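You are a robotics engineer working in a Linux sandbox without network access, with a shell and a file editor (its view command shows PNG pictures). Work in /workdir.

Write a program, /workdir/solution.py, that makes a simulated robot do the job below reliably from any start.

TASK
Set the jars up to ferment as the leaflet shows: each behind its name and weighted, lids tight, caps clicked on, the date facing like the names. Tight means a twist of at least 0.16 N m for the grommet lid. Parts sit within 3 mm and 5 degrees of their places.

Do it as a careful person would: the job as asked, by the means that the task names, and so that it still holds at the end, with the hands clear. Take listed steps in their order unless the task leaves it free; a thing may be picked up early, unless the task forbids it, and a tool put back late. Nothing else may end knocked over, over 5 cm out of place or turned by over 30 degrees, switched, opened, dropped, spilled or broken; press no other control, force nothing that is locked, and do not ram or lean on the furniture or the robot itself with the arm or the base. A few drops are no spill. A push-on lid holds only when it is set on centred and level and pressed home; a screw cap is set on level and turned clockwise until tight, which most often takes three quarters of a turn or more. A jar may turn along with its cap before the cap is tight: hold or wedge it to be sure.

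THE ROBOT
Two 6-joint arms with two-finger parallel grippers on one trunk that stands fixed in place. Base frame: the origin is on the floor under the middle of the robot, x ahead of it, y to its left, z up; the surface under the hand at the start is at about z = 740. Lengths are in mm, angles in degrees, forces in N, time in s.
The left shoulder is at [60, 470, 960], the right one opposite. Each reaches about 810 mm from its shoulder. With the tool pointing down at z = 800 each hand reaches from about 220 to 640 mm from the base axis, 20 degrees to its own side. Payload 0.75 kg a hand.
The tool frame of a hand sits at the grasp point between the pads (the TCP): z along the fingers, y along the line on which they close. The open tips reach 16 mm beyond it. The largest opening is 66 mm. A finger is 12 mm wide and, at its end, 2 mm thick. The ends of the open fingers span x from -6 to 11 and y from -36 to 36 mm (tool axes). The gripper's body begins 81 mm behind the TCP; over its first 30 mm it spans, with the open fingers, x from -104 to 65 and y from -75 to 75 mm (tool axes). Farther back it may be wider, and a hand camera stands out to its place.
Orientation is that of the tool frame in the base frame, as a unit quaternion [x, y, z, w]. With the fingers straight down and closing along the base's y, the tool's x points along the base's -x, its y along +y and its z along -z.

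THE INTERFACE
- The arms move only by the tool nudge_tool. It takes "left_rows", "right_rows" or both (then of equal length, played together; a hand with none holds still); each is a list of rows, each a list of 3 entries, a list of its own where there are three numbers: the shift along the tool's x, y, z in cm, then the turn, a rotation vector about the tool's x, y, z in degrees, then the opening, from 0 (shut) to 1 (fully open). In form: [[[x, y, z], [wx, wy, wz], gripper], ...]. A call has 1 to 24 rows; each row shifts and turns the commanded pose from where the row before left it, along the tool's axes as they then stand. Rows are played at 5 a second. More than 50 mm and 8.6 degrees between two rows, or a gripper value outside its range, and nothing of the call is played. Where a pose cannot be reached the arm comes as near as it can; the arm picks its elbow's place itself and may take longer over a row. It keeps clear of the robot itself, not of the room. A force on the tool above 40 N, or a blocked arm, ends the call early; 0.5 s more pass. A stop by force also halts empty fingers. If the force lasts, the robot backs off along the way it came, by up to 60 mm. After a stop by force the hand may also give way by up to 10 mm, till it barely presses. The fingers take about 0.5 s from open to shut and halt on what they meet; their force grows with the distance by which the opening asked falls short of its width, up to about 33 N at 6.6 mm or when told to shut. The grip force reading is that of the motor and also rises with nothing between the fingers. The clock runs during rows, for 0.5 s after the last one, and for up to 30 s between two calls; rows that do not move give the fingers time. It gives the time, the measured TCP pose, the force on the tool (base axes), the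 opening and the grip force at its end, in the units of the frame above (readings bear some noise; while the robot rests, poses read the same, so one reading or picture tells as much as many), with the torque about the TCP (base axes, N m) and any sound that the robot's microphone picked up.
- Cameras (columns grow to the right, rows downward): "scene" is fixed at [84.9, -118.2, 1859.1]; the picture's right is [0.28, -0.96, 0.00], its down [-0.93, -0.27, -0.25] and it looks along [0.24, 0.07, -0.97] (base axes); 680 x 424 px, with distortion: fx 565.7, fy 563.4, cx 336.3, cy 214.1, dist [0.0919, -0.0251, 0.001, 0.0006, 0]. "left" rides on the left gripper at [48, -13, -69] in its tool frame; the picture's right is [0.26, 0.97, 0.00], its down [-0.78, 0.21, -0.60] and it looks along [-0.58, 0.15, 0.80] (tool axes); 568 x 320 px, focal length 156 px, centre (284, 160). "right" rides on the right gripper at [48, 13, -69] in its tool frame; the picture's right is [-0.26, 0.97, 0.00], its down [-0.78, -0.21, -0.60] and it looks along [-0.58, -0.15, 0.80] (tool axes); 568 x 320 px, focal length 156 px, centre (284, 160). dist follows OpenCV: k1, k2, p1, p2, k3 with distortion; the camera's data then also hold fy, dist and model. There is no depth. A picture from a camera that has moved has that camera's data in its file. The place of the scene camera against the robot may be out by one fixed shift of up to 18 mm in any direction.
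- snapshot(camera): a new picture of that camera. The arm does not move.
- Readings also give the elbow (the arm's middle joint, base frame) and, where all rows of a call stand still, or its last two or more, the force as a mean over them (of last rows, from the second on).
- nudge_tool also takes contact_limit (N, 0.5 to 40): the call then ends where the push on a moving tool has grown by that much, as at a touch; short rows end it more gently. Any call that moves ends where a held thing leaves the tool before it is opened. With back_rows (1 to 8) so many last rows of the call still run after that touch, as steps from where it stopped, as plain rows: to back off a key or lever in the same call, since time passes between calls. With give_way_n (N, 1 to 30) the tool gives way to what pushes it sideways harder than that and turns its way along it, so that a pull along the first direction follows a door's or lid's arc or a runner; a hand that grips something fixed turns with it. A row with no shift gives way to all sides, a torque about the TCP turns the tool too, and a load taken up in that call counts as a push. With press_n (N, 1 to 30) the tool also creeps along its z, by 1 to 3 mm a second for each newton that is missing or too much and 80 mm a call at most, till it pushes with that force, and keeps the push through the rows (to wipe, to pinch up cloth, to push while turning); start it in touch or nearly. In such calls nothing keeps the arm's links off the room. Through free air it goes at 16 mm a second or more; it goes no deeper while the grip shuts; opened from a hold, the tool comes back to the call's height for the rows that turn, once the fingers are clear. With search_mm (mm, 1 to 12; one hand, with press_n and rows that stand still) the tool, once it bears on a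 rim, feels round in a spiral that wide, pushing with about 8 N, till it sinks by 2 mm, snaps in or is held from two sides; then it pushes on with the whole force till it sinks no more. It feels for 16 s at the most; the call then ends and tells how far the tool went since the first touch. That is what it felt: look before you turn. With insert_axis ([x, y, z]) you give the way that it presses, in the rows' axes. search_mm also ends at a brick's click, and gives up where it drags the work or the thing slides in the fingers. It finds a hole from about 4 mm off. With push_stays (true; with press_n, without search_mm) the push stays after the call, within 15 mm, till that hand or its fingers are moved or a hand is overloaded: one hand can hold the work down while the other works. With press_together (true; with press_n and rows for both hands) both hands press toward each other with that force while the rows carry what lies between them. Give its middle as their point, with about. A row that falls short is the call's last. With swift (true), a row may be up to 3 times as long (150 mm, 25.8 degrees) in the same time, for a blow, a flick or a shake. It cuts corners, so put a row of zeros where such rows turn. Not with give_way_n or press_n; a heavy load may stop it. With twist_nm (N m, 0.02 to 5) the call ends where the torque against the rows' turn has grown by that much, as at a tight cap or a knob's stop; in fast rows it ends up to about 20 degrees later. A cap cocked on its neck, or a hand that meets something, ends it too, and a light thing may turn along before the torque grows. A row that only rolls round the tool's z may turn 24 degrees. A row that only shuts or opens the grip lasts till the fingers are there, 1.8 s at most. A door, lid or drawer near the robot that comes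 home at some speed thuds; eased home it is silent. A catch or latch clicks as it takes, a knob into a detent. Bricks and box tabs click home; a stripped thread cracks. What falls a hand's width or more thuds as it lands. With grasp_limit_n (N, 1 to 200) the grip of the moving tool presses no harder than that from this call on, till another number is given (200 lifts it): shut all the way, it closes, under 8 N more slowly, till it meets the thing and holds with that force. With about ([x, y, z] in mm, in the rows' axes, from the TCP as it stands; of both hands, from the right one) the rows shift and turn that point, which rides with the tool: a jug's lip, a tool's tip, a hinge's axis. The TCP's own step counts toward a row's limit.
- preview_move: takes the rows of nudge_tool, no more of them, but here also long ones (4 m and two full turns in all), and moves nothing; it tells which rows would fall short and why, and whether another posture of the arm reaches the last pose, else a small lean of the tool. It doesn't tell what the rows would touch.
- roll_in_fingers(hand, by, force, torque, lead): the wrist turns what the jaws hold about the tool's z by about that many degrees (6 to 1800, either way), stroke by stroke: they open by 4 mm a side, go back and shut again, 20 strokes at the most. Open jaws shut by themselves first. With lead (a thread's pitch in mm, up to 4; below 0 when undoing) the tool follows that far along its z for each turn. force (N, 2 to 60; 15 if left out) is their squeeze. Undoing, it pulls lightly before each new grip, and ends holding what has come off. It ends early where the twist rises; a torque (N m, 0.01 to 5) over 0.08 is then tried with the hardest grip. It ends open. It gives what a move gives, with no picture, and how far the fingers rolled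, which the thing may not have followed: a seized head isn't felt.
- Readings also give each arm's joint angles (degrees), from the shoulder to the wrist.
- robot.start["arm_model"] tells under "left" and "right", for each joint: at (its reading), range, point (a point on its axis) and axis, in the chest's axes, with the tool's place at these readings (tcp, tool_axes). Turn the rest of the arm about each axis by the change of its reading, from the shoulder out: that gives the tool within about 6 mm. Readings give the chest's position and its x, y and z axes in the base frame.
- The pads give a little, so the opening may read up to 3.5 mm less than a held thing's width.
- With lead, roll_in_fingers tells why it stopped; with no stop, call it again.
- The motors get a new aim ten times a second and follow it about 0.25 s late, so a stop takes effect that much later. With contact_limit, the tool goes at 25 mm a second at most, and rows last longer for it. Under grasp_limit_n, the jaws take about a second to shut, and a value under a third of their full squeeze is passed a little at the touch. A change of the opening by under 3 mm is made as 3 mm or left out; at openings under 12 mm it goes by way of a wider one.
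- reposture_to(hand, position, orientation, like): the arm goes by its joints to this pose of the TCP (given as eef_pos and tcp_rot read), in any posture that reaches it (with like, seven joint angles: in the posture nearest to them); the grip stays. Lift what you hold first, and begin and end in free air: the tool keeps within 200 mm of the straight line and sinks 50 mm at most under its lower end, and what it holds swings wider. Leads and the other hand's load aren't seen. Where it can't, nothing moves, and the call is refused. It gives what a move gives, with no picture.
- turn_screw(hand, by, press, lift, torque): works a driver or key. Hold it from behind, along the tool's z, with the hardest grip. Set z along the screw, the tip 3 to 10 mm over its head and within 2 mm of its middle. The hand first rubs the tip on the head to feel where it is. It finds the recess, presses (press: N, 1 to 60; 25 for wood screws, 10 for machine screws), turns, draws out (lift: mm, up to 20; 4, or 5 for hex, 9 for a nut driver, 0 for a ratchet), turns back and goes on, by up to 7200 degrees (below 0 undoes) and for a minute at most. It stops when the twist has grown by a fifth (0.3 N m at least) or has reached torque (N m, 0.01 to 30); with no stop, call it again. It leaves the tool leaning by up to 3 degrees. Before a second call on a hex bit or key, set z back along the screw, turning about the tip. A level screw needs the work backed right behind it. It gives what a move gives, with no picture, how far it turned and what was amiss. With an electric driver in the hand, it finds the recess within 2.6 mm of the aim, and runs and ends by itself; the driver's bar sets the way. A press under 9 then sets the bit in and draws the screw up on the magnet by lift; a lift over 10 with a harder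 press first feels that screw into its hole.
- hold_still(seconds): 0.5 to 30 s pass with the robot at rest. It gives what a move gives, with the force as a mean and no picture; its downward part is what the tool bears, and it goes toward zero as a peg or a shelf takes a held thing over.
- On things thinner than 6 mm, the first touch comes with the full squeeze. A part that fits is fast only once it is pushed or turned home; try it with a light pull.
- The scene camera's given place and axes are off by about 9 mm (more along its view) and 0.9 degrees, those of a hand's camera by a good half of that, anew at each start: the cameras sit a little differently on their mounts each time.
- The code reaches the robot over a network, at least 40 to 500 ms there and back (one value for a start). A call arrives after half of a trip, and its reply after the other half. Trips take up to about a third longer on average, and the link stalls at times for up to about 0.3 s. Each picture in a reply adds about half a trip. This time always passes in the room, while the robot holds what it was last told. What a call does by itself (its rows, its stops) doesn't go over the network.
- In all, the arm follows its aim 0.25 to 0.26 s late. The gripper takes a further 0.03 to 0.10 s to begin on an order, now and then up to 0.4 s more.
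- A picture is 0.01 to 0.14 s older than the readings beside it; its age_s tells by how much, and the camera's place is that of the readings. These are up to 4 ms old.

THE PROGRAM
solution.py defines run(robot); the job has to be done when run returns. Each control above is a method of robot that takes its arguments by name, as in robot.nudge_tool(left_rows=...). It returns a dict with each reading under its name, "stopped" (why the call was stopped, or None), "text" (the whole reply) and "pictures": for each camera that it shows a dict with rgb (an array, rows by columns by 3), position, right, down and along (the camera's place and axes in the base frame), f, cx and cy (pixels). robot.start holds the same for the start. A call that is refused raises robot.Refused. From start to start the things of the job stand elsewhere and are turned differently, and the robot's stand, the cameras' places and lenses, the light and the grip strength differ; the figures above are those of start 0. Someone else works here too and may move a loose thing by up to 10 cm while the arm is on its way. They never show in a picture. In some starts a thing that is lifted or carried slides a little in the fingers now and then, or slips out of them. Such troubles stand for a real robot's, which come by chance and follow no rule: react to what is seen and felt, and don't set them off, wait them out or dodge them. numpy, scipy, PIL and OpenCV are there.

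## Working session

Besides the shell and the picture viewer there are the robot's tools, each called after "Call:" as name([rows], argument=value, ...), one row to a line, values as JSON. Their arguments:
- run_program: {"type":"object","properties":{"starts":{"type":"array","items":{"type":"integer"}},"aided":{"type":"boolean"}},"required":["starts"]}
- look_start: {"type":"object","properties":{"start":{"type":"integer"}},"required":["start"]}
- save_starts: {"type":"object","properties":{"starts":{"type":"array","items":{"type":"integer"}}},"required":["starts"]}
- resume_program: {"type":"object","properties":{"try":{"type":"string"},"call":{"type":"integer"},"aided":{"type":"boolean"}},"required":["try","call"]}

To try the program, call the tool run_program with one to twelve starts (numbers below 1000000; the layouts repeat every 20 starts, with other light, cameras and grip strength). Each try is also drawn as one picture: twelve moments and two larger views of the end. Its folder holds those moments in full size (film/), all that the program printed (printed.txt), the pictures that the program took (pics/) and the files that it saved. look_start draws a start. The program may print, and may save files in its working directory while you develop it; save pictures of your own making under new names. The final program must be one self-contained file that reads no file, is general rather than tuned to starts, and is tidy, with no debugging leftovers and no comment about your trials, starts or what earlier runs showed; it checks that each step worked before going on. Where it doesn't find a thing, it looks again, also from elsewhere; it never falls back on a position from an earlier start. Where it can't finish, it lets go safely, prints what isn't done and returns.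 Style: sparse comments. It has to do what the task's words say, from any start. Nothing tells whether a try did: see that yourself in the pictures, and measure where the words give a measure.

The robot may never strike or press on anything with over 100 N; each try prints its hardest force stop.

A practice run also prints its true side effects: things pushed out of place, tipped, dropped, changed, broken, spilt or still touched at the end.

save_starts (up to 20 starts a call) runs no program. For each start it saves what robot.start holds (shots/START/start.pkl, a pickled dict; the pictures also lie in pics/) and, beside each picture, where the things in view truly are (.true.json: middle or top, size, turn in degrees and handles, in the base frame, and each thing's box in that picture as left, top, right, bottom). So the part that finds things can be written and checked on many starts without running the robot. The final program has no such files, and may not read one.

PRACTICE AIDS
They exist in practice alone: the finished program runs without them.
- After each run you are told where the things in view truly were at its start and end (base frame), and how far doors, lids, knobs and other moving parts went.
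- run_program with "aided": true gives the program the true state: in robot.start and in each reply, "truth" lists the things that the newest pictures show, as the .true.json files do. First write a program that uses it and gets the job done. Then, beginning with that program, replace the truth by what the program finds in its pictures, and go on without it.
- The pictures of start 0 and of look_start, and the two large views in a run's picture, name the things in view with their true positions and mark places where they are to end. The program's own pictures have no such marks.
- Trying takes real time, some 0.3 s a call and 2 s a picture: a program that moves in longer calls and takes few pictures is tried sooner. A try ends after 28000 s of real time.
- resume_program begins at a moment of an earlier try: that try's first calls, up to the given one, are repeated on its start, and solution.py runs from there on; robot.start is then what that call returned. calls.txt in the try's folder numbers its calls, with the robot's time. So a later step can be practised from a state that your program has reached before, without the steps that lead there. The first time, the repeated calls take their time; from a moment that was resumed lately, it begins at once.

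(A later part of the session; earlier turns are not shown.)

```bash
cd /workdir && cat src/a_head.py src/b_arm.py src/c_view.py
```

```text
"""Sets up the fermenting set in the leaflet's order: slate, jars, weights, lids, airlocks, caps."""
from contextlib import suppress
from dataclasses import dataclass, field, replace
from itertools import chain, combinations, cycle, product

import cv2
import numpy as np
from scipy.optimize import least_squares, minimize
from scipy.spatial.transform import Rotation

X, Y, Z = np.eye(3)


class Trouble(Exception):
    """A step did not work."""


def turn(degrees):
    return cv2.Rodrigues(np.radians(np.asarray(degrees, float)))[0]


def turn_of(matrix):
    return Rotation.from_matrix(matrix).as_rotvec(degrees=True)


def norm(v):
    return float(np.linalg.norm(v))


def unit(v):
    return v / (np.linalg.norm(v, axis=-1, keepdims=True) + 1e-12)


def wrap(degrees):
    return (degrees + 180) % 360 - 180


def heading(v):
    return float(np.degrees(np.arctan2(v[1], v[0])))


def at_height(p, z):
    return np.array([p[0], p[1], z], float)


def grid(xs, ys, zs):
    return np.stack(np.meshgrid(xs, ys, zs, indexing="ij"), axis=-1).reshape(-1, 3)


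@dataclass
class Pose:
    p: np.ndarray
    R: np.ndarray = field(default_factory=lambda: np.eye(3))

    def __matmul__(self, other):
        if isinstance(other, Pose):
            return Pose(self.p + self.R @ other.p, self.R @ other.R)
        return self.p + np.asarray(other, float) @ self.R.T

    def inv(self):
        return Pose(-self.R.T @ self.p, self.R.T)

    def shifted(self, by):
        return Pose(self.p + by, self.R)

    def towards(self, other, part):
        return Pose(self.p + part * (other.p - self.p), turn(part * turn_of(other.R @ self.R.T)) @ self.R)

    @property
    def yaw(self):
        return heading(np.cross(self.R[:, 1], Z))

    @property
    def tilt(self):
        return float(np.degrees(np.arccos(np.clip(abs(self.R[2, 2]), 0, 1))))


def pointing(yaw, lean=0.0):
    """Tool axes: fingers down, the camera looking towards `yaw`, the fingers leaning that way."""
    return turn(yaw * Z) @ turn((180 - lean) * Y)


UPPER_ARM, FOREARM, HAND = np.array([60.0, 0, 300]), 300.0, 199.7
ELBOW = 2
LOWEST = np.array([-172, -100, 22, -172, 8, -172])
HIGHEST = np.array([172, 67, 174, 172, 122, 172])
SAG = np.array([0, -0.135, -0.19, -0.8, -0.8, 0])  # degrees per N m
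GIVE = np.array([1.0, 0.25, 0.3, 4, 1.5, 5.5])  # degrees per N m
FRICTION = np.array([0.25, 0.5, 0.5, 0.12, 0.2, 0.4])  # degrees
RUN_UP = np.array([0.35, 0.9, 0.7, 0.3, -0.8, 0.5])  # degrees, enough to set every joint sliding
MOUNTS = {"left": Pose(np.array([47.8, -12.5, -69.3]), turn([-31.15, -24.0, 72.4])),
          "right": Pose(np.array([47.9, 12.5, -70.0]), turn([-25.7, -33.37, 100.8]))}
OFFSET, BASE, MOUNT_TURN, MOUNT_SHIFT, LENS, FLEX = (slice(*s) for s in
                                                     ((0, 6), (6, 9), (9, 12), (12, 15), (15, 18), (18, 20)))
SPREAD = np.repeat([3, 8, 0.6, 6, 0.5, 0.04], [6, 3, 3, 3, 3, 2])
WIDEST = 66.0
PAD, TIPS = np.array([0.0, 0, 11]), np.array([2.0, 0, 16.8])


class Arm:
    """One arm. Poses are true ones; `errors` holds how they differ from the motors' readings."""

    def __init__(self, robot, name):
        self.robot, self.name = robot, name
        self.side = 1 if name == "left" else -1
        self.shoulder = np.add(robot.start["chest position"], robot.start["arm_model"][name]["point"][1])
        self.errors = np.zeros(len(SPREAD))
        self.grip = WIDEST
        self.trim, self.drag = np.array([0, 0.7, 0.6, -0.4, 0.2, 0]), np.zeros(6)
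        self.push = np.zeros(3)
        self.sightings, self.snapped = [], False
        self.read(robot.start)
        self.aim, self.command = self.q.copy(), self.q.copy()

    def chain(self, q):
        s = self.side
        upper = turn(-s * q[0] * Z) @ turn(q[1] * Y)
        fore = upper @ turn((q[2] - 90) * Y)
        rolled = fore @ turn(-s * q[3] * X)
        hand = rolled @ turn(q[4] * Y) @ turn(-s * q[5] * X) @ turn(90 * Y)
        elbow = self.shoulder + upper @ UPPER_ARM
        wrist = elbow + FOREARM * fore[:, 0]
        axes = np.array([-s * Z, upper[:, 1], upper[:, 1], -s * fore[:, 0], rolled[:, 1], -s * hand[:, 2]])
        points = np.array([self.shoulder, self.shoulder, elbow, wrist, wrist, wrist])
        return Pose(wrist + HAND * hand[:, 2], hand), axes, points

    def solve(self, pose):
        w = pose.p - HAND * pose.R[:, 2] - self.shoulder
        a, b, d = norm(UPPER_ARM), FOREARM, norm(w)
        crank = np.degrees(np.arctan2(UPPER_ARM[0], UPPER_ARM[2]))
        at_shoulder, at_elbow = np.degrees(np.arccos(np.clip(
            [(a * a + d * d - b * b) / (2 * a * d), (a * a + b * b - d * d) / (2 * a * b)], -1, 1)))
        lift = np.degrees(np.arctan2(np.hypot(w[0], w[1]), w[2])) - at_shoulder - crank
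        bend = 180 - at_elbow + crank
        m = (turn(heading(w) * Z) @ turn((lift + bend - 90) * Y)).T @ pose.R @ turn(-90 * Y)
        wrist = np.degrees([np.arctan2(m[1, 0], -m[2, 0]), np.arccos(np.clip(m[0, 0], -1, 1)),
                            np.arctan2(m[0, 1], m[0, 2])])
        return np.array([-self.side * heading(w), lift, bend, -self.side * wrist[0], wrist[1], -self.side * wrist[2]])

    def gravity(self, q):
        tool, axes, points = self.chain(q)
        shoulder, elbow, wrist = points[1:4]
        torque = np.zeros(6)
        for joints, mass, centre in ((2, 0.8, (shoulder + elbow) / 2), (3, 0.75, (elbow + wrist) / 2),
                                     (5, 0.9, wrist + 0.45 * (tool.p - wrist))):
            arm = centre - points[:joints]
            torque[:joints] += 9.81e-3 * mass * (arm[:, 0] * axes[:joints, 1] - arm[:, 1] * axes[:joints, 0])
        return torque

    def offsets(self, q, errors):
        off = errors[OFFSET].copy()
        off[1:3] += errors[FLEX] * (self.gravity(q)[1:3] - [8, 3.7])
        return off

    def tool_at(self, q, errors=None):
        errors = self.errors if errors is None else errors
        return self.chain(q + self.offsets(q, errors))[0].shifted(errors[BASE])

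    def joints_at(self, pose):
        q = self.solve(pose.shifted(-self.errors[BASE]))
        return q - self.offsets(q, self.errors)

    def joints_for(self, pose, spare=0.0):
        """Joint values for the pose, drawn in towards the shoulder till the elbow is bent well enough."""
        q, least = self.joints_at(pose), LOWEST[ELBOW] + spare
        while q[ELBOW] < least:
            pose = pose.shifted((0.3 + 0.15 * (least - q[ELBOW])) * unit(at_height(self.shoulder - pose.p, 0)))
            q = self.joints_at(pose)
        return q

    def within_reach(self, pose, spare=0.0):
        return self.tool_at(self.joints_for(pose, spare))

    def mount(self, errors=None):
        errors = self.errors if errors is None else errors
        nominal = MOUNTS[self.name]
        return Pose(nominal.p + errors[MOUNT_SHIFT], turn(errors[MOUNT_TURN]) @ nominal.R)

    def reaches(self, pose, spare=0.0):
        q = self.joints_at(pose)
        return bool(np.all(q > LOWEST + spare) and np.all(q < HIGHEST - spare))

    @property
    def tool(self):
        return self.tool_at(self.q)

    def read(self, reply):
        def get(key):
            return reply[f"{self.name}_{key}"]
        self.q = self.solve(Pose(np.array(get("eef_pos")), Rotation.from_quat(get("tcp_rot")).as_matrix()))
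        self.opening = get("opening")
        self.force = np.array(reply.get(f"{self.name}_mean force", get("contact_force")))
        self.torque = np.array(get("wrist_torque"))
        self.snapped |= "snap" in reply.get("text", "")
        return reply

    def play(self, commands):
        """Plays joint commands as rows of nudge_tool."""
        path = [self.command]
        for command in commands:
            step = self.chain(path[-1])[0].inv() @ self.chain(command)[0]
            parts = int(max(norm(step.p) / 42, norm(turn_of(step.R)) / 7.8)) + 1
            path += list(np.linspace(path[-1], command, parts + 1)[1:])
        for first in range(1, len(path), 24):
            part = path[first - 1:first + 24]
            poses = [self.chain(command)[0] for command in part]
            steps = [a.inv() @ b for a, b in zip(poses, poses[1:])]
            rows = [[(step.p / 10).tolist(), turn_of(step.R).tolist(), self.grip / WIDEST] for step in steps]
            try:
                reply = self.read(self.robot.nudge_tool(**{self.name + "_rows": rows}))
            except self.robot.Refused as refusal:
                raise Trouble(str(refusal)) from refusal
            self.command = part[-1]
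            if reply["stopped"] or "out of reach" in reply["text"]:
                self.push = np.zeros(3)
                self.relax()
                self.command = self.q.copy() if reply["stopped"] else self.command_for(self.q)
                raise Trouble(reply["stopped"] or f"the {self.name} arm cannot get there")

    def command_for(self, q):
        tool, axes, points = self.chain(q)
        torque = np.sum(axes * np.cross(tool @ PAD - points, self.push), axis=1) / 1000
        return q + SAG * self.gravity(q) + GIVE * torque + self.drag + self.trim

    def commands_for(self, path):
        """Commands that make the joints follow a path in spite of their sag and friction."""
        commands = []
        for q in path:
            self.drag = np.clip(self.drag + 5 * (q - self.aim), -FRICTION, FRICTION)
            self.aim = q
            commands.append(self.command_for(q))
        return commands

    def follow(self, path, rest=0):
        self.play(self.commands_for(path + path[-1:] * rest))

    def relax(self):
        """From the next command on, aims at where the arm is."""
        self.aim, self.drag = self.q.copy(), np.zeros(6)

    def line(self, start, goal, speed):
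        rows = int(max(norm(goal.p - start.p) * 5 / speed, norm(turn_of(goal.R @ start.R.T)) / 6.5)) + 1
        return [self.joints_for(start.towards(goal, k / rows)) for k in range(1, rows + 1)]

    def sweep(self, start, end):
        """Joint values from `start` to `end`, eased at both ends."""
        shift = self.chain(start)[0].inv() @ self.chain(end)[0]
        rows = int(max(norm(shift.p) / 28, norm(turn_of(shift.R)) / 5.5, max(abs(end - start)) / 7)) + 1
        parts = np.arange(1, rows + 1) / rows
        return [start + (part - np.sin(2 * np.pi * part) / 12) * (end - start) for part in parts]

    @property
    def goal(self):
        return self.tool_at(self.aim)

    def move(self, *goals, speed=190, rest=0):
        path, start = [], self.goal
        for goal in goals:
            path += self.line(start, goal, speed)
            start = goal
        self.follow(path, rest)

    def press(self, force, rest=1):
        """Brings the push of the fingers to `force`, where they are aimed."""
        commands = []
        for self.push in np.linspace(self.push, force, int(norm(force - self.push) / 2.5) + 2)[1:]:
            commands.append(self.command_for(self.aim))
        self.play(commands + commands[-1:] * rest)

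    def fingers(self, opening):
        self.grip = opening
        self.play([self.command] * 3)

    def learn(self, gain, most):
        """Trims the commands by a part of what the joints fall short."""
        self.trim = np.clip(self.trim + np.clip(gain * (self.aim - self.q), -most, most), -3, 3)

    def settle(self, goal, within, point=PAD, tries=4):
        """Comes down on `goal` again and again, till `point` of the tool is near its place, above all sideways."""
        q, sideways = self.joints_for(goal), unit(np.cross(Z, goal.p - self.shoulder))
        for k in range(tries):
            self.follow([q - RUN_UP * part for part in (1, 1, 0.65, 0.3, 0)])
            miss = self.tool @ point - self.goal @ point
            self.learn(max(0.85 / (1 + 0.7 * k), 0.3), 2)
            if abs(miss @ sideways) < within and norm(miss) < within + 2:
                break
        self.drag[[0, 3, 5]] = 0

    def look(self):
        picture = self.robot.snapshot(camera=self.name)["pictures"][self.name]
        axes = Rotation.from_matrix(np.array([picture[k] for k in ("right", "down", "along")]).T).as_matrix()
        camera = Pose(np.array(picture["position"], float), axes)
        self.sightings.append((self.chain(self.q)[0].inv() @ camera).p)
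        given = Pose(np.median(self.sightings, axis=0), MOUNTS[self.name].R)
        return View(self, picture, self.solve(camera @ given.inv()), self.opening)


MAT_Z, CADDY_Z = 754.0, 790.0
POCKETS = np.array([[0, 100.0, 0], [0, 0, 0], [0, -100, 0]])
SLOT = np.array([45.0, -50, 0])
WHITE = np.log(255 + 12)
TABLE = grid(range(180, 640, 8), range(-600, 520, 8), [MAT_Z])
FINGER = np.array([[5.3, 0, 16.8], [-1.5, 0, 16.8], [-23.9, 6.2, -46], [17.6, 22.8, -30], [8.5, 2.2, 16]])
KNUCKLE = np.array([[17, 2, -14], [29, 5, -36], [33, 7, -52], [33, 38, -52], [28, 36, -36], [-24, 6, -62],
                    [-24, 40, -62]])


@dataclass
class Outline:
    """Points on edges, the edges' directions there, and which side is the outer one."""
    points: np.ndarray
    along: np.ndarray
    out: np.ndarray

    def __add__(self, other):
        return Outline(*(np.vstack([getattr(self, k), getattr(other, k)]) for k in ("points", "along", "out")))

    def __getitem__(self, keep):
        return Outline(self.points[keep], self.along[keep], self.out[keep])

    def moved(self, pose):
        return Outline(pose @ self.points, self.along @ pose.R.T, self.out @ pose.R.T)

    def flipped(self):
        return Outline(self.points, self.along, -self.out)


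NOTHING = Outline(*np.zeros((3, 0, 3)))


def segment(a, b, out, count, margin=0.08):
    a, b = np.array(a, float), np.array(b, float)
    points = a + np.linspace(margin, 1 - margin, count)[:, None] * (b - a)
    return Outline(points, np.tile(unit(b - a), (count, 1)), np.tile(unit(np.array(out, float)), (count, 1)))


def circle(radius, centre, count=36):
    angles = np.arange(count) * 2 * np.pi / count
    out = np.stack([np.cos(angles), np.sin(angles), 0 * angles], axis=1)
    return Outline(radius * out + centre, np.cross(Z, out), out)


def rectangle(centre, half_x, half_y, count_x, count_y, margin=0.08):
    return sum((segment(centre + s * a - b, centre + s * a + b, s * a, count, margin) for s in (1, -1)
                for a, b, count in ((half_x * X, half_y * Y, count_y), (half_y * Y, half_x * X, count_x))), NOTHING)


def finger_outline(opening):
    outline = NOTHING
    for side in (1, -1):
        near, far, root, back, tip = (FINGER + opening / 2 * Y) * [1, side, 1]
        middle = (near + far + root + back) / 4
        outline += segment(near, far, Z - side * Y, 4, 0.2)
        outline += segment(far, root, (far + root) / 2 - middle, 16, 0.05)
        outline += segment(tip, tip + 0.85 * (back - tip), (tip + back) / 2 - middle, 10, 0.1)
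    return outline


CADDY_BORDER = rectangle(8 * X, 52, 150, 12, 30)
CADDY_TOP = sum((circle(29, pocket).flipped() for pocket in POCKETS), CADDY_BORDER)
SLOT_RIM = rectangle(SLOT, 3.4, 25.6, 2, 8, 0.15).flipped()


def sample(image, uv):
    """The image's values at any array of pixel positions."""
    flat = np.clip(uv.reshape(-1, 2), -9, 9999).astype(np.float32)
    flat = np.pad(flat, ((0, -len(flat) % 256), (0, 0))).reshape(-1, 256, 2)
    values = cv2.remap(np.asarray(image, np.float32), flat, None, cv2.INTER_LINEAR, borderMode=cv2.BORDER_REPLICATE)
    return values.reshape(-1, *image.shape[2:])[:uv.size // 2].reshape(uv.shape[:-1] + image.shape[2:])


def blur(image, sigma):
    return cv2.GaussianBlur(np.asarray(image, np.float32), (0, 0), sigma)


class View:
    """A picture of a hand's camera."""

    def __init__(self, arm, picture, q, opening):
        self.arm, self.q, self.opening = arm, q, opening
        self.rgb = np.asarray(picture["rgb"], np.float32)
        self.lens = np.array([picture["f"], picture["cx"] - 0.5, picture["cy"] - 0.5])
        self.smooth = blur(self.rgb, 0.6)
        self.log = np.log(self.smooth + 12)
        self.grain = 1 + np.median(np.linalg.norm(np.diff(self.smooth[:120], axis=1), axis=2))
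        self.update()

    def update(self):
        self.tool = self.arm.tool_at(self.q)
        self.camera = self.tool @ self.arm.mount()
        self.hidden = np.zeros(self.rgb.shape[:2], np.uint8)
        for side in (1, -1):
            for part in (FINGER, np.vstack([FINGER[2:4], KNUCKLE])):
                self.cover(self.hidden, self.tool @ ((part + self.opening / 2 * Y) * [1, side, 1]))
        self.hidden = cv2.dilate(self.hidden, np.ones((5, 5)))
        self.hidden[[0, 1, -2, -1]] = self.hidden[:, [0, 1, -2, -1]] = 1

    def project(self, points, camera=None, errors=None):
        camera = camera or self.camera
        lens = self.lens + (self.arm.errors if errors is None else errors)[LENS]
        local = (points - camera.p) @ camera.R
        return lens[0] * local[..., :2] / np.maximum(local[..., 2:], 3) + lens[1:]

    def colours(self, points, normal=Z, steepness=0.55):
        """The logarithms of the colours at points of a surface; NaN where it isn't well in sight."""
        uv, rays = self.project(points), unit(points - self.camera.p)
        seen = (sample(self.hidden, uv) == 0) & (rays @ normal < -steepness) & (rays @ self.camera.R[:, 2] > 0.2)
        return np.where(seen[..., None], sample(self.log, uv), np.nan)

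    def cover(self, mask, points):
        hull = cv2.convexHull(np.clip(self.project(points), -3000, 3000).round().astype(np.int32))
        cv2.fillConvexPoly(mask, hull, 1)
        return mask

    def trace(self, outline, camera=None):
        """Where an outline lies in the picture, and its outward normals there."""
        uv = self.project(outline.points, camera)
        along = unit(self.project(outline.points + 0.1 * outline.along, camera) - uv)
        normal = along[..., ::-1] * [1, -1]
        out = self.project(outline.points + 0.1 * outline.out, camera) - uv
        return uv, normal * np.sign(np.sum(normal * out, axis=-1, keepdims=True))

    def contrast(self, uv, normal):
        return np.linalg.norm(sample(self.smooth, uv + 0.7 * normal) - sample(self.smooth, uv - 0.7 * normal), axis=-1)

    def edges(self, image, outline, reach, least, camera=None, hidden=None):
        """The strongest drop of `image` across each point of the outline, within `reach` pixels."""
        uv, normal = self.trace(outline, camera)
        steps = np.arange(-reach - 1.5, reach + 1.51, 0.25)
        probes = uv[:, None] + steps[None, :, None] * normal[:, None]
        profile = sample(image, probes)
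        drop = profile[:, :-8] - profile[:, 8:]
        best = drop.argmax(axis=1)
        inner = np.clip(best, 2, drop.shape[1] - 3)
        before, peak, after = (drop[np.arange(len(uv)), inner + k] for k in (-2, 0, 2))
        offset = steps[inner + 4] + 0.25 * (before - after) / np.minimum(before - 2 * peak + after, -1e-9)
        covered = sample(self.hidden if hidden is None else hidden, probes).max(axis=1) > 0
        return uv + offset[:, None] * normal, normal, (best == inner) & (peak > least) & ~covered, ~covered

    def mat_colour(self):
        """That of the bluest large part of the table. Other colours are judged against it."""
        colours = self.colours(TABLE, Z, 0.3)
        colours = colours[np.isfinite(colours[:, 0])]
        warm = colours[:, 0] - colours[:, 2]
        return np.median(colours[warm < np.percentile(warm, 10) + 0.12], axis=0)

    def tint(self, colours, mat):
        """Colours over the mat's; stretched where the picture is so bright that they have paled."""
        return (colours - mat) / np.clip((WHITE - mat[1]) / 0.5, 0.35, 1)

    def warmth(self):
        """+1 on wood, -1 on the mat, 0 where the fingers are."""
        colours = self.tint(self.log, self.mat_colour())
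        return np.clip((colours[..., 0] - colours[..., 2] - 0.27) / 0.15, -1, 1) * (1 - self.hidden)


def caddy_pose(values):
    return Pose(at_height(values, CADDY_Z), turn(values[2] * Z))


def spot_caddy(view):
    """Rough x, y and yaw of the caddy: a long wooden top with the mat all round it."""
    cell, corner = 4, np.array([50, -550])
    x, y = np.meshgrid(*(c + cell * np.arange(n) for c, n in zip(corner, (170, 275))), indexing="ij")
    plan = sample(view.warmth(), view.project(np.stack([x, y, 0 * x + CADDY_Z], axis=-1))).astype(np.float32)
    found = []
    for yaw in range(-30, 31, 4):
        u, v = np.meshgrid(*[cell * np.arange(-48, 49)] * 2, indexing="ij")
        local = np.stack([u, v, 0 * u], axis=-1) @ turn(yaw * Z) - 8 * X
        depth = np.maximum(abs(local[..., 0]) - 52, abs(local[..., 1]) - 150)
        inside, around = depth < -4, (depth > 4) & (depth < 32)
        score = cv2.filter2D(plan, -1, (inside / inside.sum() - around / around.sum()).astype(np.float32),
                             borderType=cv2.BORDER_CONSTANT)
        k = np.unravel_index(score.argmax(), score.shape)
        found.append((score[k], x[k], y[k], yaw))
    score, *values = max(found)
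    return np.array(values, float) if score > 0.9 else None


def nudged(camera, by):
    return Pose(camera.p + 3 * by[3:], turn(by[:3]) @ camera.R)


def match_caddy(view, caddy):
    """The caddy's edges in a view whose camera is known only roughly."""
    top = CADDY_TOP.moved(caddy)
    wood = view.warmth() > 0.5
    if wood.sum() < 500:
        return None
    red = view.log[..., :2].mean(axis=2)
    under = view.cover(np.zeros_like(view.hidden), caddy @ CADDY_BORDER.points) > 0
    level = np.percentile(red[wood & under] if (wood & under).sum() > 200 else red[wood], 70)
    bright = ((wood & (red > level - 0.2)) - 0.5) * (1 - view.hidden)
    by = np.zeros(6)
    for sigma, depth in ((6, 12), (3, 6), (1.5, 3)):
        smooth = blur(bright, sigma) * (1 - view.hidden)

        def misfit(v):
            inner, outer = (sample(smooth, view.project(top.points + s * depth * top.out, nudged(view.camera, v)))
                            for s in (-1, 1))
            return np.sum(outer - inner) + 0.05 * v @ v
        by = minimize(misfit, by, method="Powell", options=dict(xtol=0.05, ftol=1e-3)).x
    top = (CADDY_TOP + SLOT_RIM).moved(caddy)
    for reach in (5, 3, 2):
        uv, normal, good, free = view.edges(view.rgb[..., :2] ** 1.5 @ [0.7, 0.3], top, reach, 250, nudged(view.camera, by))

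        def misses(v):
            return np.sum((view.project(top.points, nudged(view.camera, v)) - uv) * normal, axis=1)[good]
        by = least_squares(lambda v: np.r_[misses(v), 0.01 * v], by, loss="soft_l1", f_scale=0.3).x
    if good.sum() < 60 or good.sum() < 0.7 * free.sum() or np.median(abs(misses(by))) > 0.4:
        return None
    return (CADDY_TOP + SLOT_RIM).points[good], uv[good], normal[good]


def match_fingers(arm, views):
    """Finds the camera's place on its mount roughly, from the dark fingers."""
    outline = finger_outline(views[0].opening)
    light = np.max([view.log.max(axis=2) for view in views], axis=0)
    light = np.clip(light, *np.percentile(light, [15, 45]))
    nominal, shift = MOUNTS[arm.name], np.zeros(3)
    for sigma in (9, 5, 2.5, 1.2):
        smooth = blur(light, sigma)

        def misfit(v):
            uv, normal = views[0].trace(outline, nominal.shifted(v))
            return np.mean(sample(smooth, uv - sigma * normal) - sample(smooth, uv + sigma * normal)) + 1e-5 * v @ v
        shift = minimize(misfit, shift, method="Powell", options=dict(xtol=0.05, ftol=1e-4)).x
    arm.errors[MOUNT_SHIFT] = shift


def calibration_poses(arm, caddy):
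    for turned, lean, distance, along in ((0, 10, 190, 20), (-45, 20, 125, 60), (55, 0, 135, 80),
                                          (10, -15, 130, 70), (85, 20, 150, 30), (0, 30, 140, -30)):
        for nearer in range(0, 200, 20):
            target = caddy @ [8, arm.side * (along + nearer), 0]
            axes = pointing(heading(target - arm.shoulder) + arm.side * turned, lean)
            pose = Pose(target - axes @ [25, 0, distance], axes)
            if arm.reaches(pose, 6):
                yield pose
                break


def calibrate(arm, views, matches, caddy):
    """Fits the arm's errors, and the caddy's x, y and yaw, to the edges of the caddy and the fingers."""
    count = len(SPREAD)
    values, fingers = np.r_[arm.errors, caddy], []
    for view in views:
        outline = finger_outline(view.opening)
        uv, normal, good, _ = view.edges(-blur(view.rgb.max(axis=2), 0.6), outline, 3, 20, arm.mount(), 0 * view.hidden)
        fingers.append((outline.points[good], uv[good], normal[good]))

    def misses(v):
        errors, mount = v[:count], arm.mount(v[:count])
        parts = []
        for view, match, (points, uv, normal) in zip(views, matches, fingers):
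            parts.append(np.sum((view.project(points, mount, errors) - uv) * normal, axis=1) / 0.5)
            if match:
                points, uv, normal = match
                seen = view.project(caddy_pose(v[count:]) @ points, arm.tool_at(view.q, errors) @ mount, errors)
                parts.append(np.sum((seen - uv) * normal, axis=1) / 0.4)
        return np.concatenate(parts)

    def with_priors(v):
        return np.r_[misses(v), v[:count] / SPREAD, (v[count:] - caddy) / [40, 40, 8]]
    values = least_squares(with_priors, values).x
    values = least_squares(with_priors, values, loss="soft_l1").x
    arm.errors = values[:count]
    for view in views:
        view.update()
    return values[count:]


def unite(arms, caddies):
    """Turns and shifts the frames of the arms, as little as may be, till both see the caddy at one place."""
    def errors_for(common):
        for arm, own in zip(arms, caddies):
            errors, change = arm.errors.copy(), caddy_pose(common) @ caddy_pose(own).inv()
            errors[0] -= arm.side * (common[2] - own[2])
            errors[BASE] = change @ (arm.shoulder + errors[BASE]) - arm.shoulder
            yield errors
    common = least_squares(lambda v: np.ravel(list(errors_for(v)) / SPREAD), caddies[0]).x
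    for arm, errors in zip(arms, list(errors_for(common))):
        arm.errors = errors
    return caddy_pose(common)
```

```bash
cd /workdir && cat src/d_things.py src/da_find.py src/e_plan.py src/f_load.py
```

```text
@dataclass(eq=False)
class Kind:
    name: str
    radius: float
    height: float
    width: float  # the fingers' opening when they hold it
    gap: float  # their opening round it
    pads: float  # the height at which they take it
    lift: float  # frees it from its stand
    lean: float  # the most that the hand leans to fit it
    seat: float  # the height of its foot when it is set in
    depth: float  # how far it has gone in by then
    weight: float = 0.0
    tips: int = 18  # the most that it is taken to tip in the fingers
    stands_alone: bool = True

    @property
    def tall(self):
        return self.height > 50

    @property
    def headroom(self):
        return self.depth + 16


SLATE = Kind("slate", 25, 70, 49, 66, 42, 44, 35, 764, 26, weight=0.4, stands_alone=False)
JAR = Kind("jar", 28, 100, 55, 66, 68, 48, 20, 764, 26, weight=2.5)
WEIGHT = Kind("weight", 19, 22, 12, 21, 17, 34, 15, 840, 24, weight=0.3, tips=0)
LID = Kind("lid", 28, 27, 54, 66, 9, 34, 0, 858.3, 5.7)
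AIRLOCK = Kind("airlock", 16, 66, 30.5, 50, 46, 36, 50, 864.8, 14.5, stands_alone=False)
CAP = Kind("cap", 19, 12, 37, 56, 8, 24, 25, 924.8, 6, tips=8)
TIGHT_Z, PITCH = 851.8, 4.0


@dataclass(eq=False)
class Thing:
    kind: Kind
    pose: Pose  # of the middle of its foot
    hue: float = 0.0
    place: int = None  # the pocket that a jar belongs in

    def __str__(self):
        return self.kind.name

    @property
    def block(self):
        if self.kind is SLATE:
            return Block(self.pose, 3, 25, 0, self.pose.p[2] + SLATE.height)
        return Block(self.pose, 0, 0, self.kind.radius, self.pose.p[2] + self.kind.height)


@dataclass
class Block:
    """An upright obstacle: a rectangle with a round border, up to a height."""
    pose: Pose
    half_x: float
    half_y: float
    radius: float
    top: float

    def distance(self, points):
        local = abs((points - self.pose.p) @ self.pose.R)[..., :2] - [self.half_x, self.half_y]
        aside = np.linalg.norm(np.maximum(local, 0), axis=-1) + np.minimum(local.max(axis=-1), 0) - self.radius
        return np.maximum(aside, points[..., 2] - self.top)


def ring(radius, z, eye=None, half=0):
    """A level circle; with `half` 1 or -1, the half that faces the eye or the other one."""
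    outline = circle(radius, z * Z, int(24 + radius))
    return outline[half * np.sum(outline.out * (eye - outline.points), axis=1) >= 0] if half else outline


def wall(radius, low, high, eye):
    """The sides of an upright cylinder's silhouette."""
    outline, away = NOTHING, norm(eye[:2])
    for side in (1, -1) if away > 1.2 * radius else ():
        out = turn((heading(eye) + side * np.degrees(np.arccos(radius / away))) * Z)[:, 0]
        outline += segment(radius * out + low * Z, radius * out + high * Z, out, int((high - low) / 4))
    return outline


def slab(half, eye, faces):
    """The edges of an upright box at which the eye sees so many of the two faces."""
    outline, middle = NOTHING, half * Z
    for k, (a, b) in enumerate(((Y, Z), (X, Z), (X, Y))):
        for u, v in ((a, b), (a, -b), (-a, b), (-a, -b)):
            centre, along = middle + (u + v) * half, np.eye(3)[k] * half
            if np.sum([u, v] @ (eye - centre) > 0) in faces:
                outline += segment(centre - along, centre + along, u + v, int(half[k] / 2) + 2, 0.15)
    return outline


def outline_of(kind, eye, lifted=False):
    if kind is SLATE:
        edges = slab(np.array([3, 25, 35]), eye, (1,) if lifted else (1, 2))
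        return edges[lifted | (edges.points[:, 2] > 27)]
    if kind is JAR:
        return ring(25.25, 76.2) + ring(21.45, 100.35) + ring(24.55, 100.35) + wall(28, 40, 80, eye)
    if kind is WEIGHT:
        return ring(18.75, 9) + ring(6.8, 9.3, eye, 1)
    if kind is LID:
        grommet = ring(10.35, 26.55, eye, -1) + ring(10.3, 15.8, eye, 1) + wall(10.4, 17, 26, eye) + ring(5.3, 26.55)
        return ring(27.9, 15, eye, -1) + ring(28.05, 0.6, eye, 1) + grommet
    if kind is AIRLOCK:
        cup = ring(15.8, 66.4) + ring(13.35, 66.4) + ring(15.8, 22.7, eye, 1) + wall(15.75, 25, 64, eye)
        below = ring(8.7, 14, eye, 1) + (ring(3.5, 0, eye, 1) if lifted else NOTHING)
        at_cup = below.points + (eye - below.points) * (22.7 - below.points[:, 2:]) / (eye[2] - below.points[:, 2:])
        return cup + below[np.hypot(*at_cup.T[:2]) > 17]
    return ring(18.6, 12.1, eye, -1) + ring(17.95, 12.6, eye, 1) + ring(18.5, 1.6, eye, 1)


def displaced(pose, by):
    """`pose` shifted by by[:3] and turned by by[3:], in its own axes."""
    return pose @ Pose(by[:3], turn(by[3:]))


def agreement(view, outline, shifts, hidden):
    """How well an outline lies on the picture's edges, at one shift or at each of many."""
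    uv, normal = view.project(outline.points + shifts[..., None, :]), view.trace(outline)[1]
    free, strength = sample(hidden, uv) == 0, view.contrast(uv, normal)
    return np.sum(free * strength / (strength + 3 * view.grain), axis=-1) / (free.sum(axis=-1) + 0.2 * len(normal))


def search(view, outline, reach, hidden):
    """The level shift, within `reach`, that lays an outline best on the picture's edges."""
    best = np.zeros(3)
    pixel = norm(outline.points.mean(axis=0) - view.camera.p) / view.lens[0]
    for step, reach in ((1.2 * pixel, reach), (0.4 * pixel, 1.3 * pixel)):
        steps = step * np.arange(-int(reach / step), int(reach / step) + 1)
        shifts = best + grid(steps, steps, [0])
        best = shifts[np.argmax(agreement(view, outline, shifts, hidden))]
    return best


def fit(view, outline, pose, spread, hidden, about=None):
    """Fits the pose of an outline to the edges near it. Gives the pose and the part of the outline that was met."""
    about = Pose(outline.points.mean(axis=0) if about is None else about)
    centre, local, by = pose @ about, outline.moved(about.inv()), np.zeros(6)
    steps, spread = np.arange(-2, 2.01, 0.25), np.array(spread, float)
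    for width in (1.5, 1.0, 0.8):
        uv, normal = view.trace(local.moved(displaced(centre, by)))
        probes = uv[:, None] + steps[None, :, None] * normal[:, None]
        strength = view.contrast(probes, normal[:, None])
        peaks = (strength[:, 1:-1] >= strength[:, :-2]) & (strength[:, 1:-1] > strength[:, 2:])
        best = np.argmax(peaks * strength[:, 1:-1] * np.exp(-0.5 * (steps[1:-1] / width) ** 2), axis=1)
        before, peak, after = (strength[np.arange(len(uv)), best + k] for k in range(3))
        offset = steps[best + 1] + 0.125 * (before - after) / np.minimum(before - 2 * peak + after, -1e-9)
        free = sample(hidden, probes).max(axis=1) == 0
        good = free & peaks.any(axis=1) & (peak > 2.5 * view.grain)
        found, trust = uv + offset[:, None] * normal, peak / (peak + 4 * view.grain)

        def misses(v):
            return np.sum((view.project(displaced(centre, v) @ local.points) - found) * normal, axis=1)
        by = spread * least_squares(lambda v: np.r_[(trust * misses(v * spread))[good] / 0.4, v], by / (spread + 1e-9),
                                    loss="soft_l1", max_nfev=12).x
    met = good & (abs(misses(by)) < 0.6)
    return displaced(centre, by) @ about.inv(), met.sum() / max(free.sum(), 0.35 * len(uv))


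def bulk(kind):
    if kind is SLATE:
        return grid([-4, 4], [-26, 26], [-1, 71])
    levels = {LID: (0, 17), WEIGHT: (0, 9), AIRLOCK: (22, 67)}.get(kind, (0, kind.height))
    return np.vstack([circle(kind.radius + 1.5, z * Z).points for z in levels] + [circle(6, 0 * Z).points])


def sight(view, outline, pose, reach, hidden, yaw=0.0):
    """The pose of a standing thing that is known to within `reach`, and how much of its outline was met."""
    pose = pose.shifted(search(view, outline.moved(pose), reach, hidden))
    found, met = fit(view, outline, pose, [3, 3, 0.7, 0, 0, yaw], hidden)
    return Pose(at_height(found.p, pose.p[2]), found.R), met


CELL = 2.0
PLAN_X, PLAN_Y = np.arange(-170, 271, CELL), np.arange(-480, 481, CELL)
AROUND = circle(1, 0, 24).out


def zone(image, inner, outer):
    """The mean of a plan over a ring round each of its cells."""
    steps = CELL * np.arange(-int(outer / CELL) - 1, int(outer / CELL) + 2)
    away = np.hypot(*np.meshgrid(steps, steps))
    weights = np.clip((outer - away) / CELL + 0.5, 0, 1) * np.clip((away - inner) / CELL + 0.5, 0, 1)
    return cv2.filter2D(image, -1, weights / weights.sum())


def beside(image, by):
    """The values of a plan at a distance from each of its cells."""
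    shift = np.array([[1, 0, -by[1] / CELL], [0, 1, -by[0] / CELL]])
    return cv2.warpAffine(image, shift, image.shape[1::-1], borderMode=cv2.BORDER_REPLICATE)


def roundness(image, radius):
    """How much of a circle round each cell lies on edges that run along it."""
    image, parts = blur(image, 0.7), []
    for out in AROUND:
        across, along = (np.linalg.norm(beside(image, radius * out + step) - beside(image, radius * out - step), axis=2)
                         for step in (CELL * out, CELL * np.cross(Z, out)))
        parts.append((across - along) / (across + along + 0.12))
    return np.mean(parts, axis=0)


def ridge(image, radius):
    """How much of a circle round each cell is brighter than both its sides."""
    parts = [beside(image, radius * out) - np.maximum(*(beside(image, (radius + k) * out) for k in (-4, 4)))
             for out in AROUND]
    return np.clip(np.divide(parts, 0.1), -0.3, 1).mean(axis=0)


class Plan:
    """The table from above, put together from several views. Colours are logarithms, over the mat's."""

    def __init__(self, views, frame):
        self.frame, self.mat_colours = frame, {view: view.mat_colour() for view in views}

    def points(self, z):
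        return (self.frame @ grid(PLAN_X, PLAN_Y, [z - CADDY_Z])).reshape(len(PLAN_X), len(PLAN_Y), 3)

    def colours(self, points, normal=Z, steepness=0.55):
        return np.array([view.tint(view.colours(points, normal, steepness), mat)
                         for view, mat in self.mat_colours.items()])

    def level(self, z, rank=0.5, unseen=0.0):
        """The colours that the views agree on at a height."""
        stack = np.sort(self.colours(self.points(z)), axis=0)
        place = rank * np.maximum(np.isfinite(stack).sum(axis=0, keepdims=True) - 1, 0)
        picks = [np.take_along_axis(stack, k(place).astype(int), axis=0)[0] for k in (np.floor, np.ceil)]
        return np.nan_to_num(np.mean(picks, axis=0), nan=unseen)

    def mat(self):
        image = self.level(MAT_Z, unseen=9)
        blue = (np.ptp(image, axis=2) < 0.2) & (abs(image[..., 1]) < 0.5)
        cells = np.argwhere(cv2.morphologyEx(blue.astype(np.uint8), cv2.MORPH_OPEN, np.ones((7, 7))))
        low, high = np.percentile(cells, [0.2, 99.8], axis=0) * CELL + [PLAN_X[0], PLAN_Y[0]]
        return Block(self.frame @ Pose(at_height((low + high) / 2, 0)), *(high - low) / 2, 0, np.inf)

    def likeness(self, kind):
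        """How much each cell looks like the place of a thing of that kind; about 1 at a true one."""
        if kind is SLATE:
            dark = cv2.blur(np.clip(-self.level(MAT_Z + 60, 0.7).max(axis=2) / 0.4, 0, 1), (21, 1))
            return dark - np.maximum(beside(dark, 22 * X), beside(dark, -22 * X))
        image = self.level(MAT_Z + {JAR: 76, WEIGHT: 9, LID: 15, AIRLOCK: 70, CAP: 12}[kind])
        red, green, blue = image.transpose(2, 0, 1).copy()
        if kind is JAR:
            return roundness(image, 25.2) * np.clip(zone(np.maximum(red, green) - blue, 0, 22) / 0.45, 0, 1) / 0.55
        if kind is AIRLOCK:
            return ridge(red, 14.6) / 0.7
        if kind is LID:
            white = np.clip(np.minimum(red - 0.3, blue + 0.2) / 0.4, 0, 1)
            return zone(white, 16, 25) - np.maximum(zone(white, 0, 5), zone(white, 32, 38))
        paint = red - green - 0.5 if kind is CAP else 3 * np.minimum(green - (red + blue) / 2, green + 0.15)
        paint = np.clip(paint / 0.5, 0, 1)
        return zone(paint, 0, 16) - zone(paint, 22, 27)

    def check(self, kind, pose):
        """Fits the thing's edges in the best views. Gives its pose and how well they were met."""
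        fits, middle = [], pose @ (0.7 * kind.height * Z)
        for view in sorted(self.mat_colours, key=lambda view: norm(view.camera.p - middle)):
            outline = outline_of(kind, pose.inv() @ view.camera.p)
            if len(fits) < 4 and np.isfinite(view.colours(pose @ outline.points)).mean() > 0.8:
                fits.append(sight(view, outline, pose, 10 if kind is SLATE else 4, view.hidden, 4.0 * (kind is SLATE)))
        pairs = [(a.towards(b, 0.5), (one + two) / 2) for (a, one), (b, two) in combinations(fits, 2)
                 if norm(a.p - b.p) < 4]
        return max(pairs, key=lambda pair: pair[1], default=(pose, 0))

    def peaks(self, kind, count, area, taken):
        """The likeliest places of a kind of thing in an area, clear of the blocks that are taken."""
        points = self.points(MAT_Z + 4 * (kind is AIRLOCK))
        score = self.likeness(kind) * (area.distance(points) < 5 - 0.6 * kind.radius)
        for block in taken:
            score[block.distance(points) < 0.6 * kind.radius] = 0
        for _ in range(count):
            peak = np.unravel_index(score.argmax(), score.shape)
            if score[peak] > 0.3:
                yield min(score[peak], 1), points[peak]
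            score[np.linalg.norm(points - points[peak], axis=2) < 1.5 * kind.radius] = 0

    def find(self, kind, count, area, taken):
        """The poses of up to `count` things. Low ones are known by their colours, tall ones need their edges too."""
        found = []
        for likeness, point in self.peaks(kind, count + 8, area, taken):
            rough = Pose(point, self.frame.R)
            pose, met = self.check(kind, rough)
            if met > (0.4 if kind is JAR else 0.55):
                found.append((likeness * met, pose))
            elif not kind.tall:
                found.append((likeness * 0.5, rough))
        return [pose for merit, pose in sorted(found, key=lambda item: -item[0])[:count] if merit > 0.27]

    def hue(self, points, normal=Z, steepness=0.55, rank=50):
        """The hue at those points, in degrees: low for chilies, middling for carrots, high for greens."""
        red, green, blue = np.nanpercentile(self.colours(points, normal, steepness), rank, axis=(0, 1))
        return heading([2 * red - green - blue, np.sqrt(3) * (green - blue)])
def clearance(points, blocks):
    return min(block.distance(points).min() for block in blocks)


def hand_points(opening):
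    sections = np.array([[[-1.5, 0, 16.8], [5.3, 0, 16.8], [5.3, 2.2, 16.8], [-1.5, 2.2, 16.8]],
                         [[-18, 4.6, -30], [18, 4.6, -30], [18, 23, -30], [-18, 23, -30]],
                         [[-25, 7, -55], [33, 7, -55], [33, 39, -55], [-25, 39, -55]]])
    finger = np.vstack([np.linspace(a, b, 6).reshape(-1, 3) for a, b in zip(sections, sections[1:])]) + opening / 2 * Y
    body = grid([-38, 0, 38], np.linspace(-75, 75, 7), [-81])
    bracket = grid([-104, -82, -60], [-28, 0, 28], [-81])
    camera = grid([28, 48, 68], [-36, -12, 12, 36], [-62])
    return np.vstack([finger, finger * [1, -1, 1], body, bracket, camera])


def thing_points(kind):
    if kind is SLATE:
        return grid([0], [-25, 0, 25], [0, 35])
    return np.vstack([np.zeros(3)] + [circle(kind.radius, z * Z, 12).points for z in (0, kind.height / 2)])


def grip_pose(kind, place, yaw, lean):
    axes = pointing(yaw, lean)
    return Pose(place + (kind.pads + 0.08 * lean) * Z - axes @ PAD, axes)


def stance(arm, kind, place, lean, blocks):
    """The cost and yaw of the best way for the hand to hold a thing at a place, if there is one."""
    outward = heading(place.p - arm.shoulder)
    yaws = [place.yaw] if kind is SLATE else outward + np.arange(-90, 91, 15)
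    found, hand = [], hand_points(kind.gap)
    for yaw in sorted(yaws, key=lambda yaw: abs(yaw - outward)):
        tool = grip_pose(kind, place.p, yaw, lean)
        above = tool.shifted(kind.headroom * Z)
        if arm.reaches(tool, 2) and arm.reaches(above, 2):
            room, stretch = clearance(tool @ hand, blocks), max(50 - arm.joints_at(above)[ELBOW], 0)
            if room > 1.5:
                cramp = 2 * max(12 - room, 0) + 4 * max(5 - room, 0)
                found.append((abs(yaw - outward) / 12 + cramp + 0.4 * stretch, yaw))
            if room > 12:
                break
    return min(found, default=None)


@dataclass
class Leg:
    """One arm takes a thing to a place."""
    cost: float
    arm: Arm
    lean: float
    take_yaw: float
    put_yaw: float
    place: Pose
    last: bool = False


def least_lean(arm, kind, places):
    """How far the hand has to lean outward to get there at all."""
    leans = np.radians(np.arange(0, 61, 5))
    away = np.linalg.norm((places - arm.shoulder - arm.errors[BASE])[..., :2], axis=-1, keepdims=True)
    up = places[..., 2:] + kind.pads + kind.headroom - arm.shoulder[2] + (HAND + PAD[2]) * np.cos(leans)
    return 5 * np.sum(np.hypot(away - (HAND + PAD[2]) * np.sin(leans), up) > 603, axis=-1)


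def plan_leg(arm, kind, start, place, most, blocks, take_blocks):
    least = max(least_lean(arm, kind, start.p), least_lean(arm, kind, place.p))
    legs = []
    for lean in np.arange(least, min(most, least + 25) + 1, 5):
        put = stance(arm, kind, place, lean, blocks)
        take = put and stance(arm, kind, start, lean, take_blocks)
        if take:
            legs.append(Leg(0.6 * lean + take[0] + put[0], arm, lean, take[1], put[1], place))
            if take[0] + put[0] < 3:
                break
    return min(legs, key=lambda leg: leg.cost, default=None)


def relays(arms, thing, seat, blocks, seat_blocks, spots):
    """Costs and first legs of routes by way of a free spot, where the thing is taken anew."""
    kind = thing.kind
    room = np.min([block.distance(spots + Z) for block in blocks], axis=0) - kind.radius
    spots, room = spots[room > 6], room[room > 6]
    way = np.linalg.norm(spots - thing.pose.p, axis=1)
    for first, second in product(arms, arms):
        leans = [np.maximum(least_lean(arm, kind, spots), least_lean(arm, kind, end.p))
                 for arm, end in ((first, thing.pose), (second, seat))]
        guess = leans[0] + 2 * leans[1] + np.maximum(22 - room, 0) + 0.02 * way
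        tried, found = [], 0
        for k in np.argsort(guess):
            if found == 6 or len(tried) == 40:
                break
            if leans[0][k] > 35 or leans[1][k] > kind.lean or any(norm(spots[k] - spot.p) < 17 for spot in tried):
                continue
            tried.append(Pose(spots[k]))
            two = plan_leg(second, kind, tried[-1], seat, kind.lean, seat_blocks, blocks)
            one = two and plan_leg(first, kind, thing.pose, tried[-1], 35, blocks, blocks)
            if one:
                found += 1
                yield 18 + 0.5 * one.cost + two.cost + 0.2 * guess[k], one


def plan_route(arms, thing, seat, blocks, seat_blocks, spots):
    """The next leg on a thing's way to its seat."""
    direct = [plan_leg(arm, thing.kind, thing.pose, seat, thing.kind.lean, seat_blocks, blocks) for arm in arms]
    routes = [(leg.cost, replace(leg, last=True)) for leg in direct if leg]
    if thing.kind.stands_alone and not any(cost < 18 for cost, _ in routes):
        routes += relays(arms, thing, seat, blocks, seat_blocks, spots)
    if not routes:
        raise Trouble(f"no arm can bring the {thing} to its place")
    return min(routes, key=lambda route: route[0])[1]


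def plan_path(arm, goal, points, blocks, floor):
    """Joint values that take `points` of the tool up, over the blocks and down to `goal`; far ways over `floor`."""
    def raised(pose, z):
        return arm.within_reach(Pose(at_height(pose.p, max(z, pose.p[2])), pose.R))

    def room(path, floor=0):
        swept = np.array([arm.tool_at(q) @ points for q in path])
        return min(clearance(swept, blocks), swept[..., 2].min() - floor)

    start, best = arm.goal, None
    ends = min(room([arm.aim]), room([arm.joints_for(goal)]), 8)
    for z in np.arange(min(start.p[2], goal.p[2]), 1090, 15):
        up, over = raised(start, z), raised(goal, z)
        across = arm.sweep(arm.joints_for(up), arm.joints_for(over))
        path = arm.line(start, up, 120) + across + arm.line(over, goal, 120)
        score = min(room(across, floor if norm((goal.p - start.p)[:2]) > 70 else 0) - 14, room(path) - ends + 1)
        if best is None or score > best[0]:
            best = score, path
        if score >= 0:
            break
    if best[0] < -8:
        raise Trouble("there is no free way for the hand")
    return best[1]


SLIDES = grid(np.arange(-7, 7.1, 0.5), [0], np.arange(-5, 11.1, 1))
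TIPPINGS = np.array([0, -4, 4, -8, 8, -13, 13, -18, 18])
HOLD_SPREAD = [1, 0.7, 0.7, 0.7, 1, 0.8]
TIP_COST, SHIFT_COST = 0.004, 0.006
AIMS = grid(np.arange(-5, 5.1, 0.25), np.arange(-5, 5.1, 0.25), [0]).reshape(41, 41, 3)  # outward and sideways


@dataclass
class Load:
    """A thing between the fingers."""
    arm: Arm
    thing: Thing
    hold: Pose  # in the tool's frame
    origin: Pose = None  # where it was taken
    seated: bool = False
    misses: list = field(default_factory=list)  # where it came down without going in
    overshoot: float = 0.6  # how far beyond its aim it tends to come down

    @property
    def pose(self):
        return self.arm.tool @ self.hold

    @property
    def held(self):
        return abs(self.arm.opening - self.thing.kind.width) < 4

    def tool_for(self, pose):
        return pose @ self.hold.inv()

    def move(self, *poses, **options):
        self.arm.move(*map(self.tool_for, poses), **options)

    def settle(self, pose, within, tries):
        self.arm.settle(self.tool_for(pose), within, self.hold.p, tries)

    def bear(self, force, aside=np.zeros(3)):
        """Presses the thing down with that force; 0 just carries it."""
        self.arm.press((self.thing.kind.weight * (force <= 0) - force) * Z + aside)

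    def sight(self, view):
        """Measures how the thing sits in the fingers, where it may have slid. False if it isn't made out."""
        kind, guesses = self.thing.kind, []
        for tip in TIPPINGS[abs(TIPPINGS) <= kind.tips]:
            pose = view.tool @ Pose(PAD, turn(tip * Y)) @ self.hold.shifted(-PAD)
            outline = outline_of(kind, pose.inv() @ view.camera.p, not self.seated)
            shifts = SLIDES @ view.tool.R.T
            scores = agreement(view, outline.moved(pose), shifts, view.hidden)
            shift = shifts[np.argmax(scores - SHIFT_COST * np.linalg.norm(shifts, axis=1))]
            pose, met = fit(view, outline, pose.shifted(shift), HOLD_SPREAD, view.hidden, kind.pads * Z)
            score = agreement(view, outline.moved(pose), np.zeros(3), view.hidden)
            guesses.append((score - TIP_COST * abs(tip) - SHIFT_COST * norm(shift), met, view.tool.inv() @ pose))
        _, met, hold = max(guesses, key=lambda guess: guess[0])
        if met > 0.4:
            self.hold = hold
        return met > 0.4

    def hides(self, view):
        return view.cover(view.hidden.copy(), view.tool @ self.hold @ bulk(self.thing.kind))

    def within_reach(self, seat):
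        """The seat's pose, tilted towards the arm if the thing has tipped too far in the fingers to get there level."""
        kind, axis = self.thing.kind, unit(np.cross(seat.p - self.arm.shoulder, Z))
        for tilt in range(4 if kind.stands_alone else 16):
            pose = Pose(seat.p, turn(tilt * axis) @ seat.R)
            if self.arm.joints_at(self.tool_for(pose.shifted(kind.headroom * Z)))[ELBOW] > LOWEST[ELBOW] + 3:
                return pose
        raise Trouble(f"the {self.thing} has tipped in the fingers")

    def best_aim(self):
        """Where, from the seat as it is seen, the way in most likely lies."""
        odds = (4 + np.sum(((AIMS - 0.3 * X) / [1.3, 0.8, 1]) ** 2, axis=2)) ** -3.0
        for miss in self.misses:
            odds *= 1 - 0.6 * np.exp(-np.sum((AIMS - miss) ** 2, axis=2))
        return AIMS.reshape(-1, 3)[np.argmax(blur(odds, 2.5))]

    def peck(self, rim):
        """Comes down lightly on the rim of a seat. True if the thing went in."""
        self.move(rim.shifted(6 * Z), speed=40)
        self.move(rim.shifted(-2 * Z), speed=18)
        for force in (1.5, 3, 4.5):
            self.bear(force)
            if self.pose.p[2] < rim.p[2] - 3.3:
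                return norm((self.pose.p - rim.p)[:2]) < 5
            if self.arm.force[2] > 4.5:
                break
        high = self.pose.p[2] - rim.p[2]  # it rests on the rim, which tells how far it sticks out
        self.hold = self.hold.shifted((np.clip(high, -1.8, 0.8) - high) * self.arm.tool.R[2])
        self.arm.push = self.thing.kind.weight * Z
        return False

    def lower(self, seat):
        """Goes down till the thing stands. True if that is at the seat."""
        self.arm.push = np.zeros(3)
        start, end = self.arm.goal @ self.hold, seat.shifted(-Z)
        stages = int((start.p[2] - end.p[2]) / 9) + 1
        for stage in range(1, stages + 1):
            self.move(start.towards(end, stage / stages), speed=30)
            if stage < stages and self.arm.force[2] > 9:
                return False
        for force in (2, 4, 7, 10):
            self.bear(force)
            down = self.pose.p[2] < seat.p[2] + min(self.thing.kind.depth / 2, 6)
            if down and (force > 4 or self.arm.force[2] > 3):
                return True
        return False

    def steer(self, seat, force):
        """Presses down, and makes up for the hand's drift to the side."""
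        drift = at_height(self.pose.p - seat.p, 0)
        self.arm.aim = self.arm.joints_for(self.arm.goal.shifted(-0.6 * drift))
        self.bear(force)

    def click(self, seat, most):
        """Presses harder and harder till a snap is heard, and eases off."""
        force = 3
        while force < most and not self.arm.snapped:
            force += 3
            self.steer(seat, force)
        for force in (*range(force - 6, 1, -6), 1):
            self.steer(seat, force)
```

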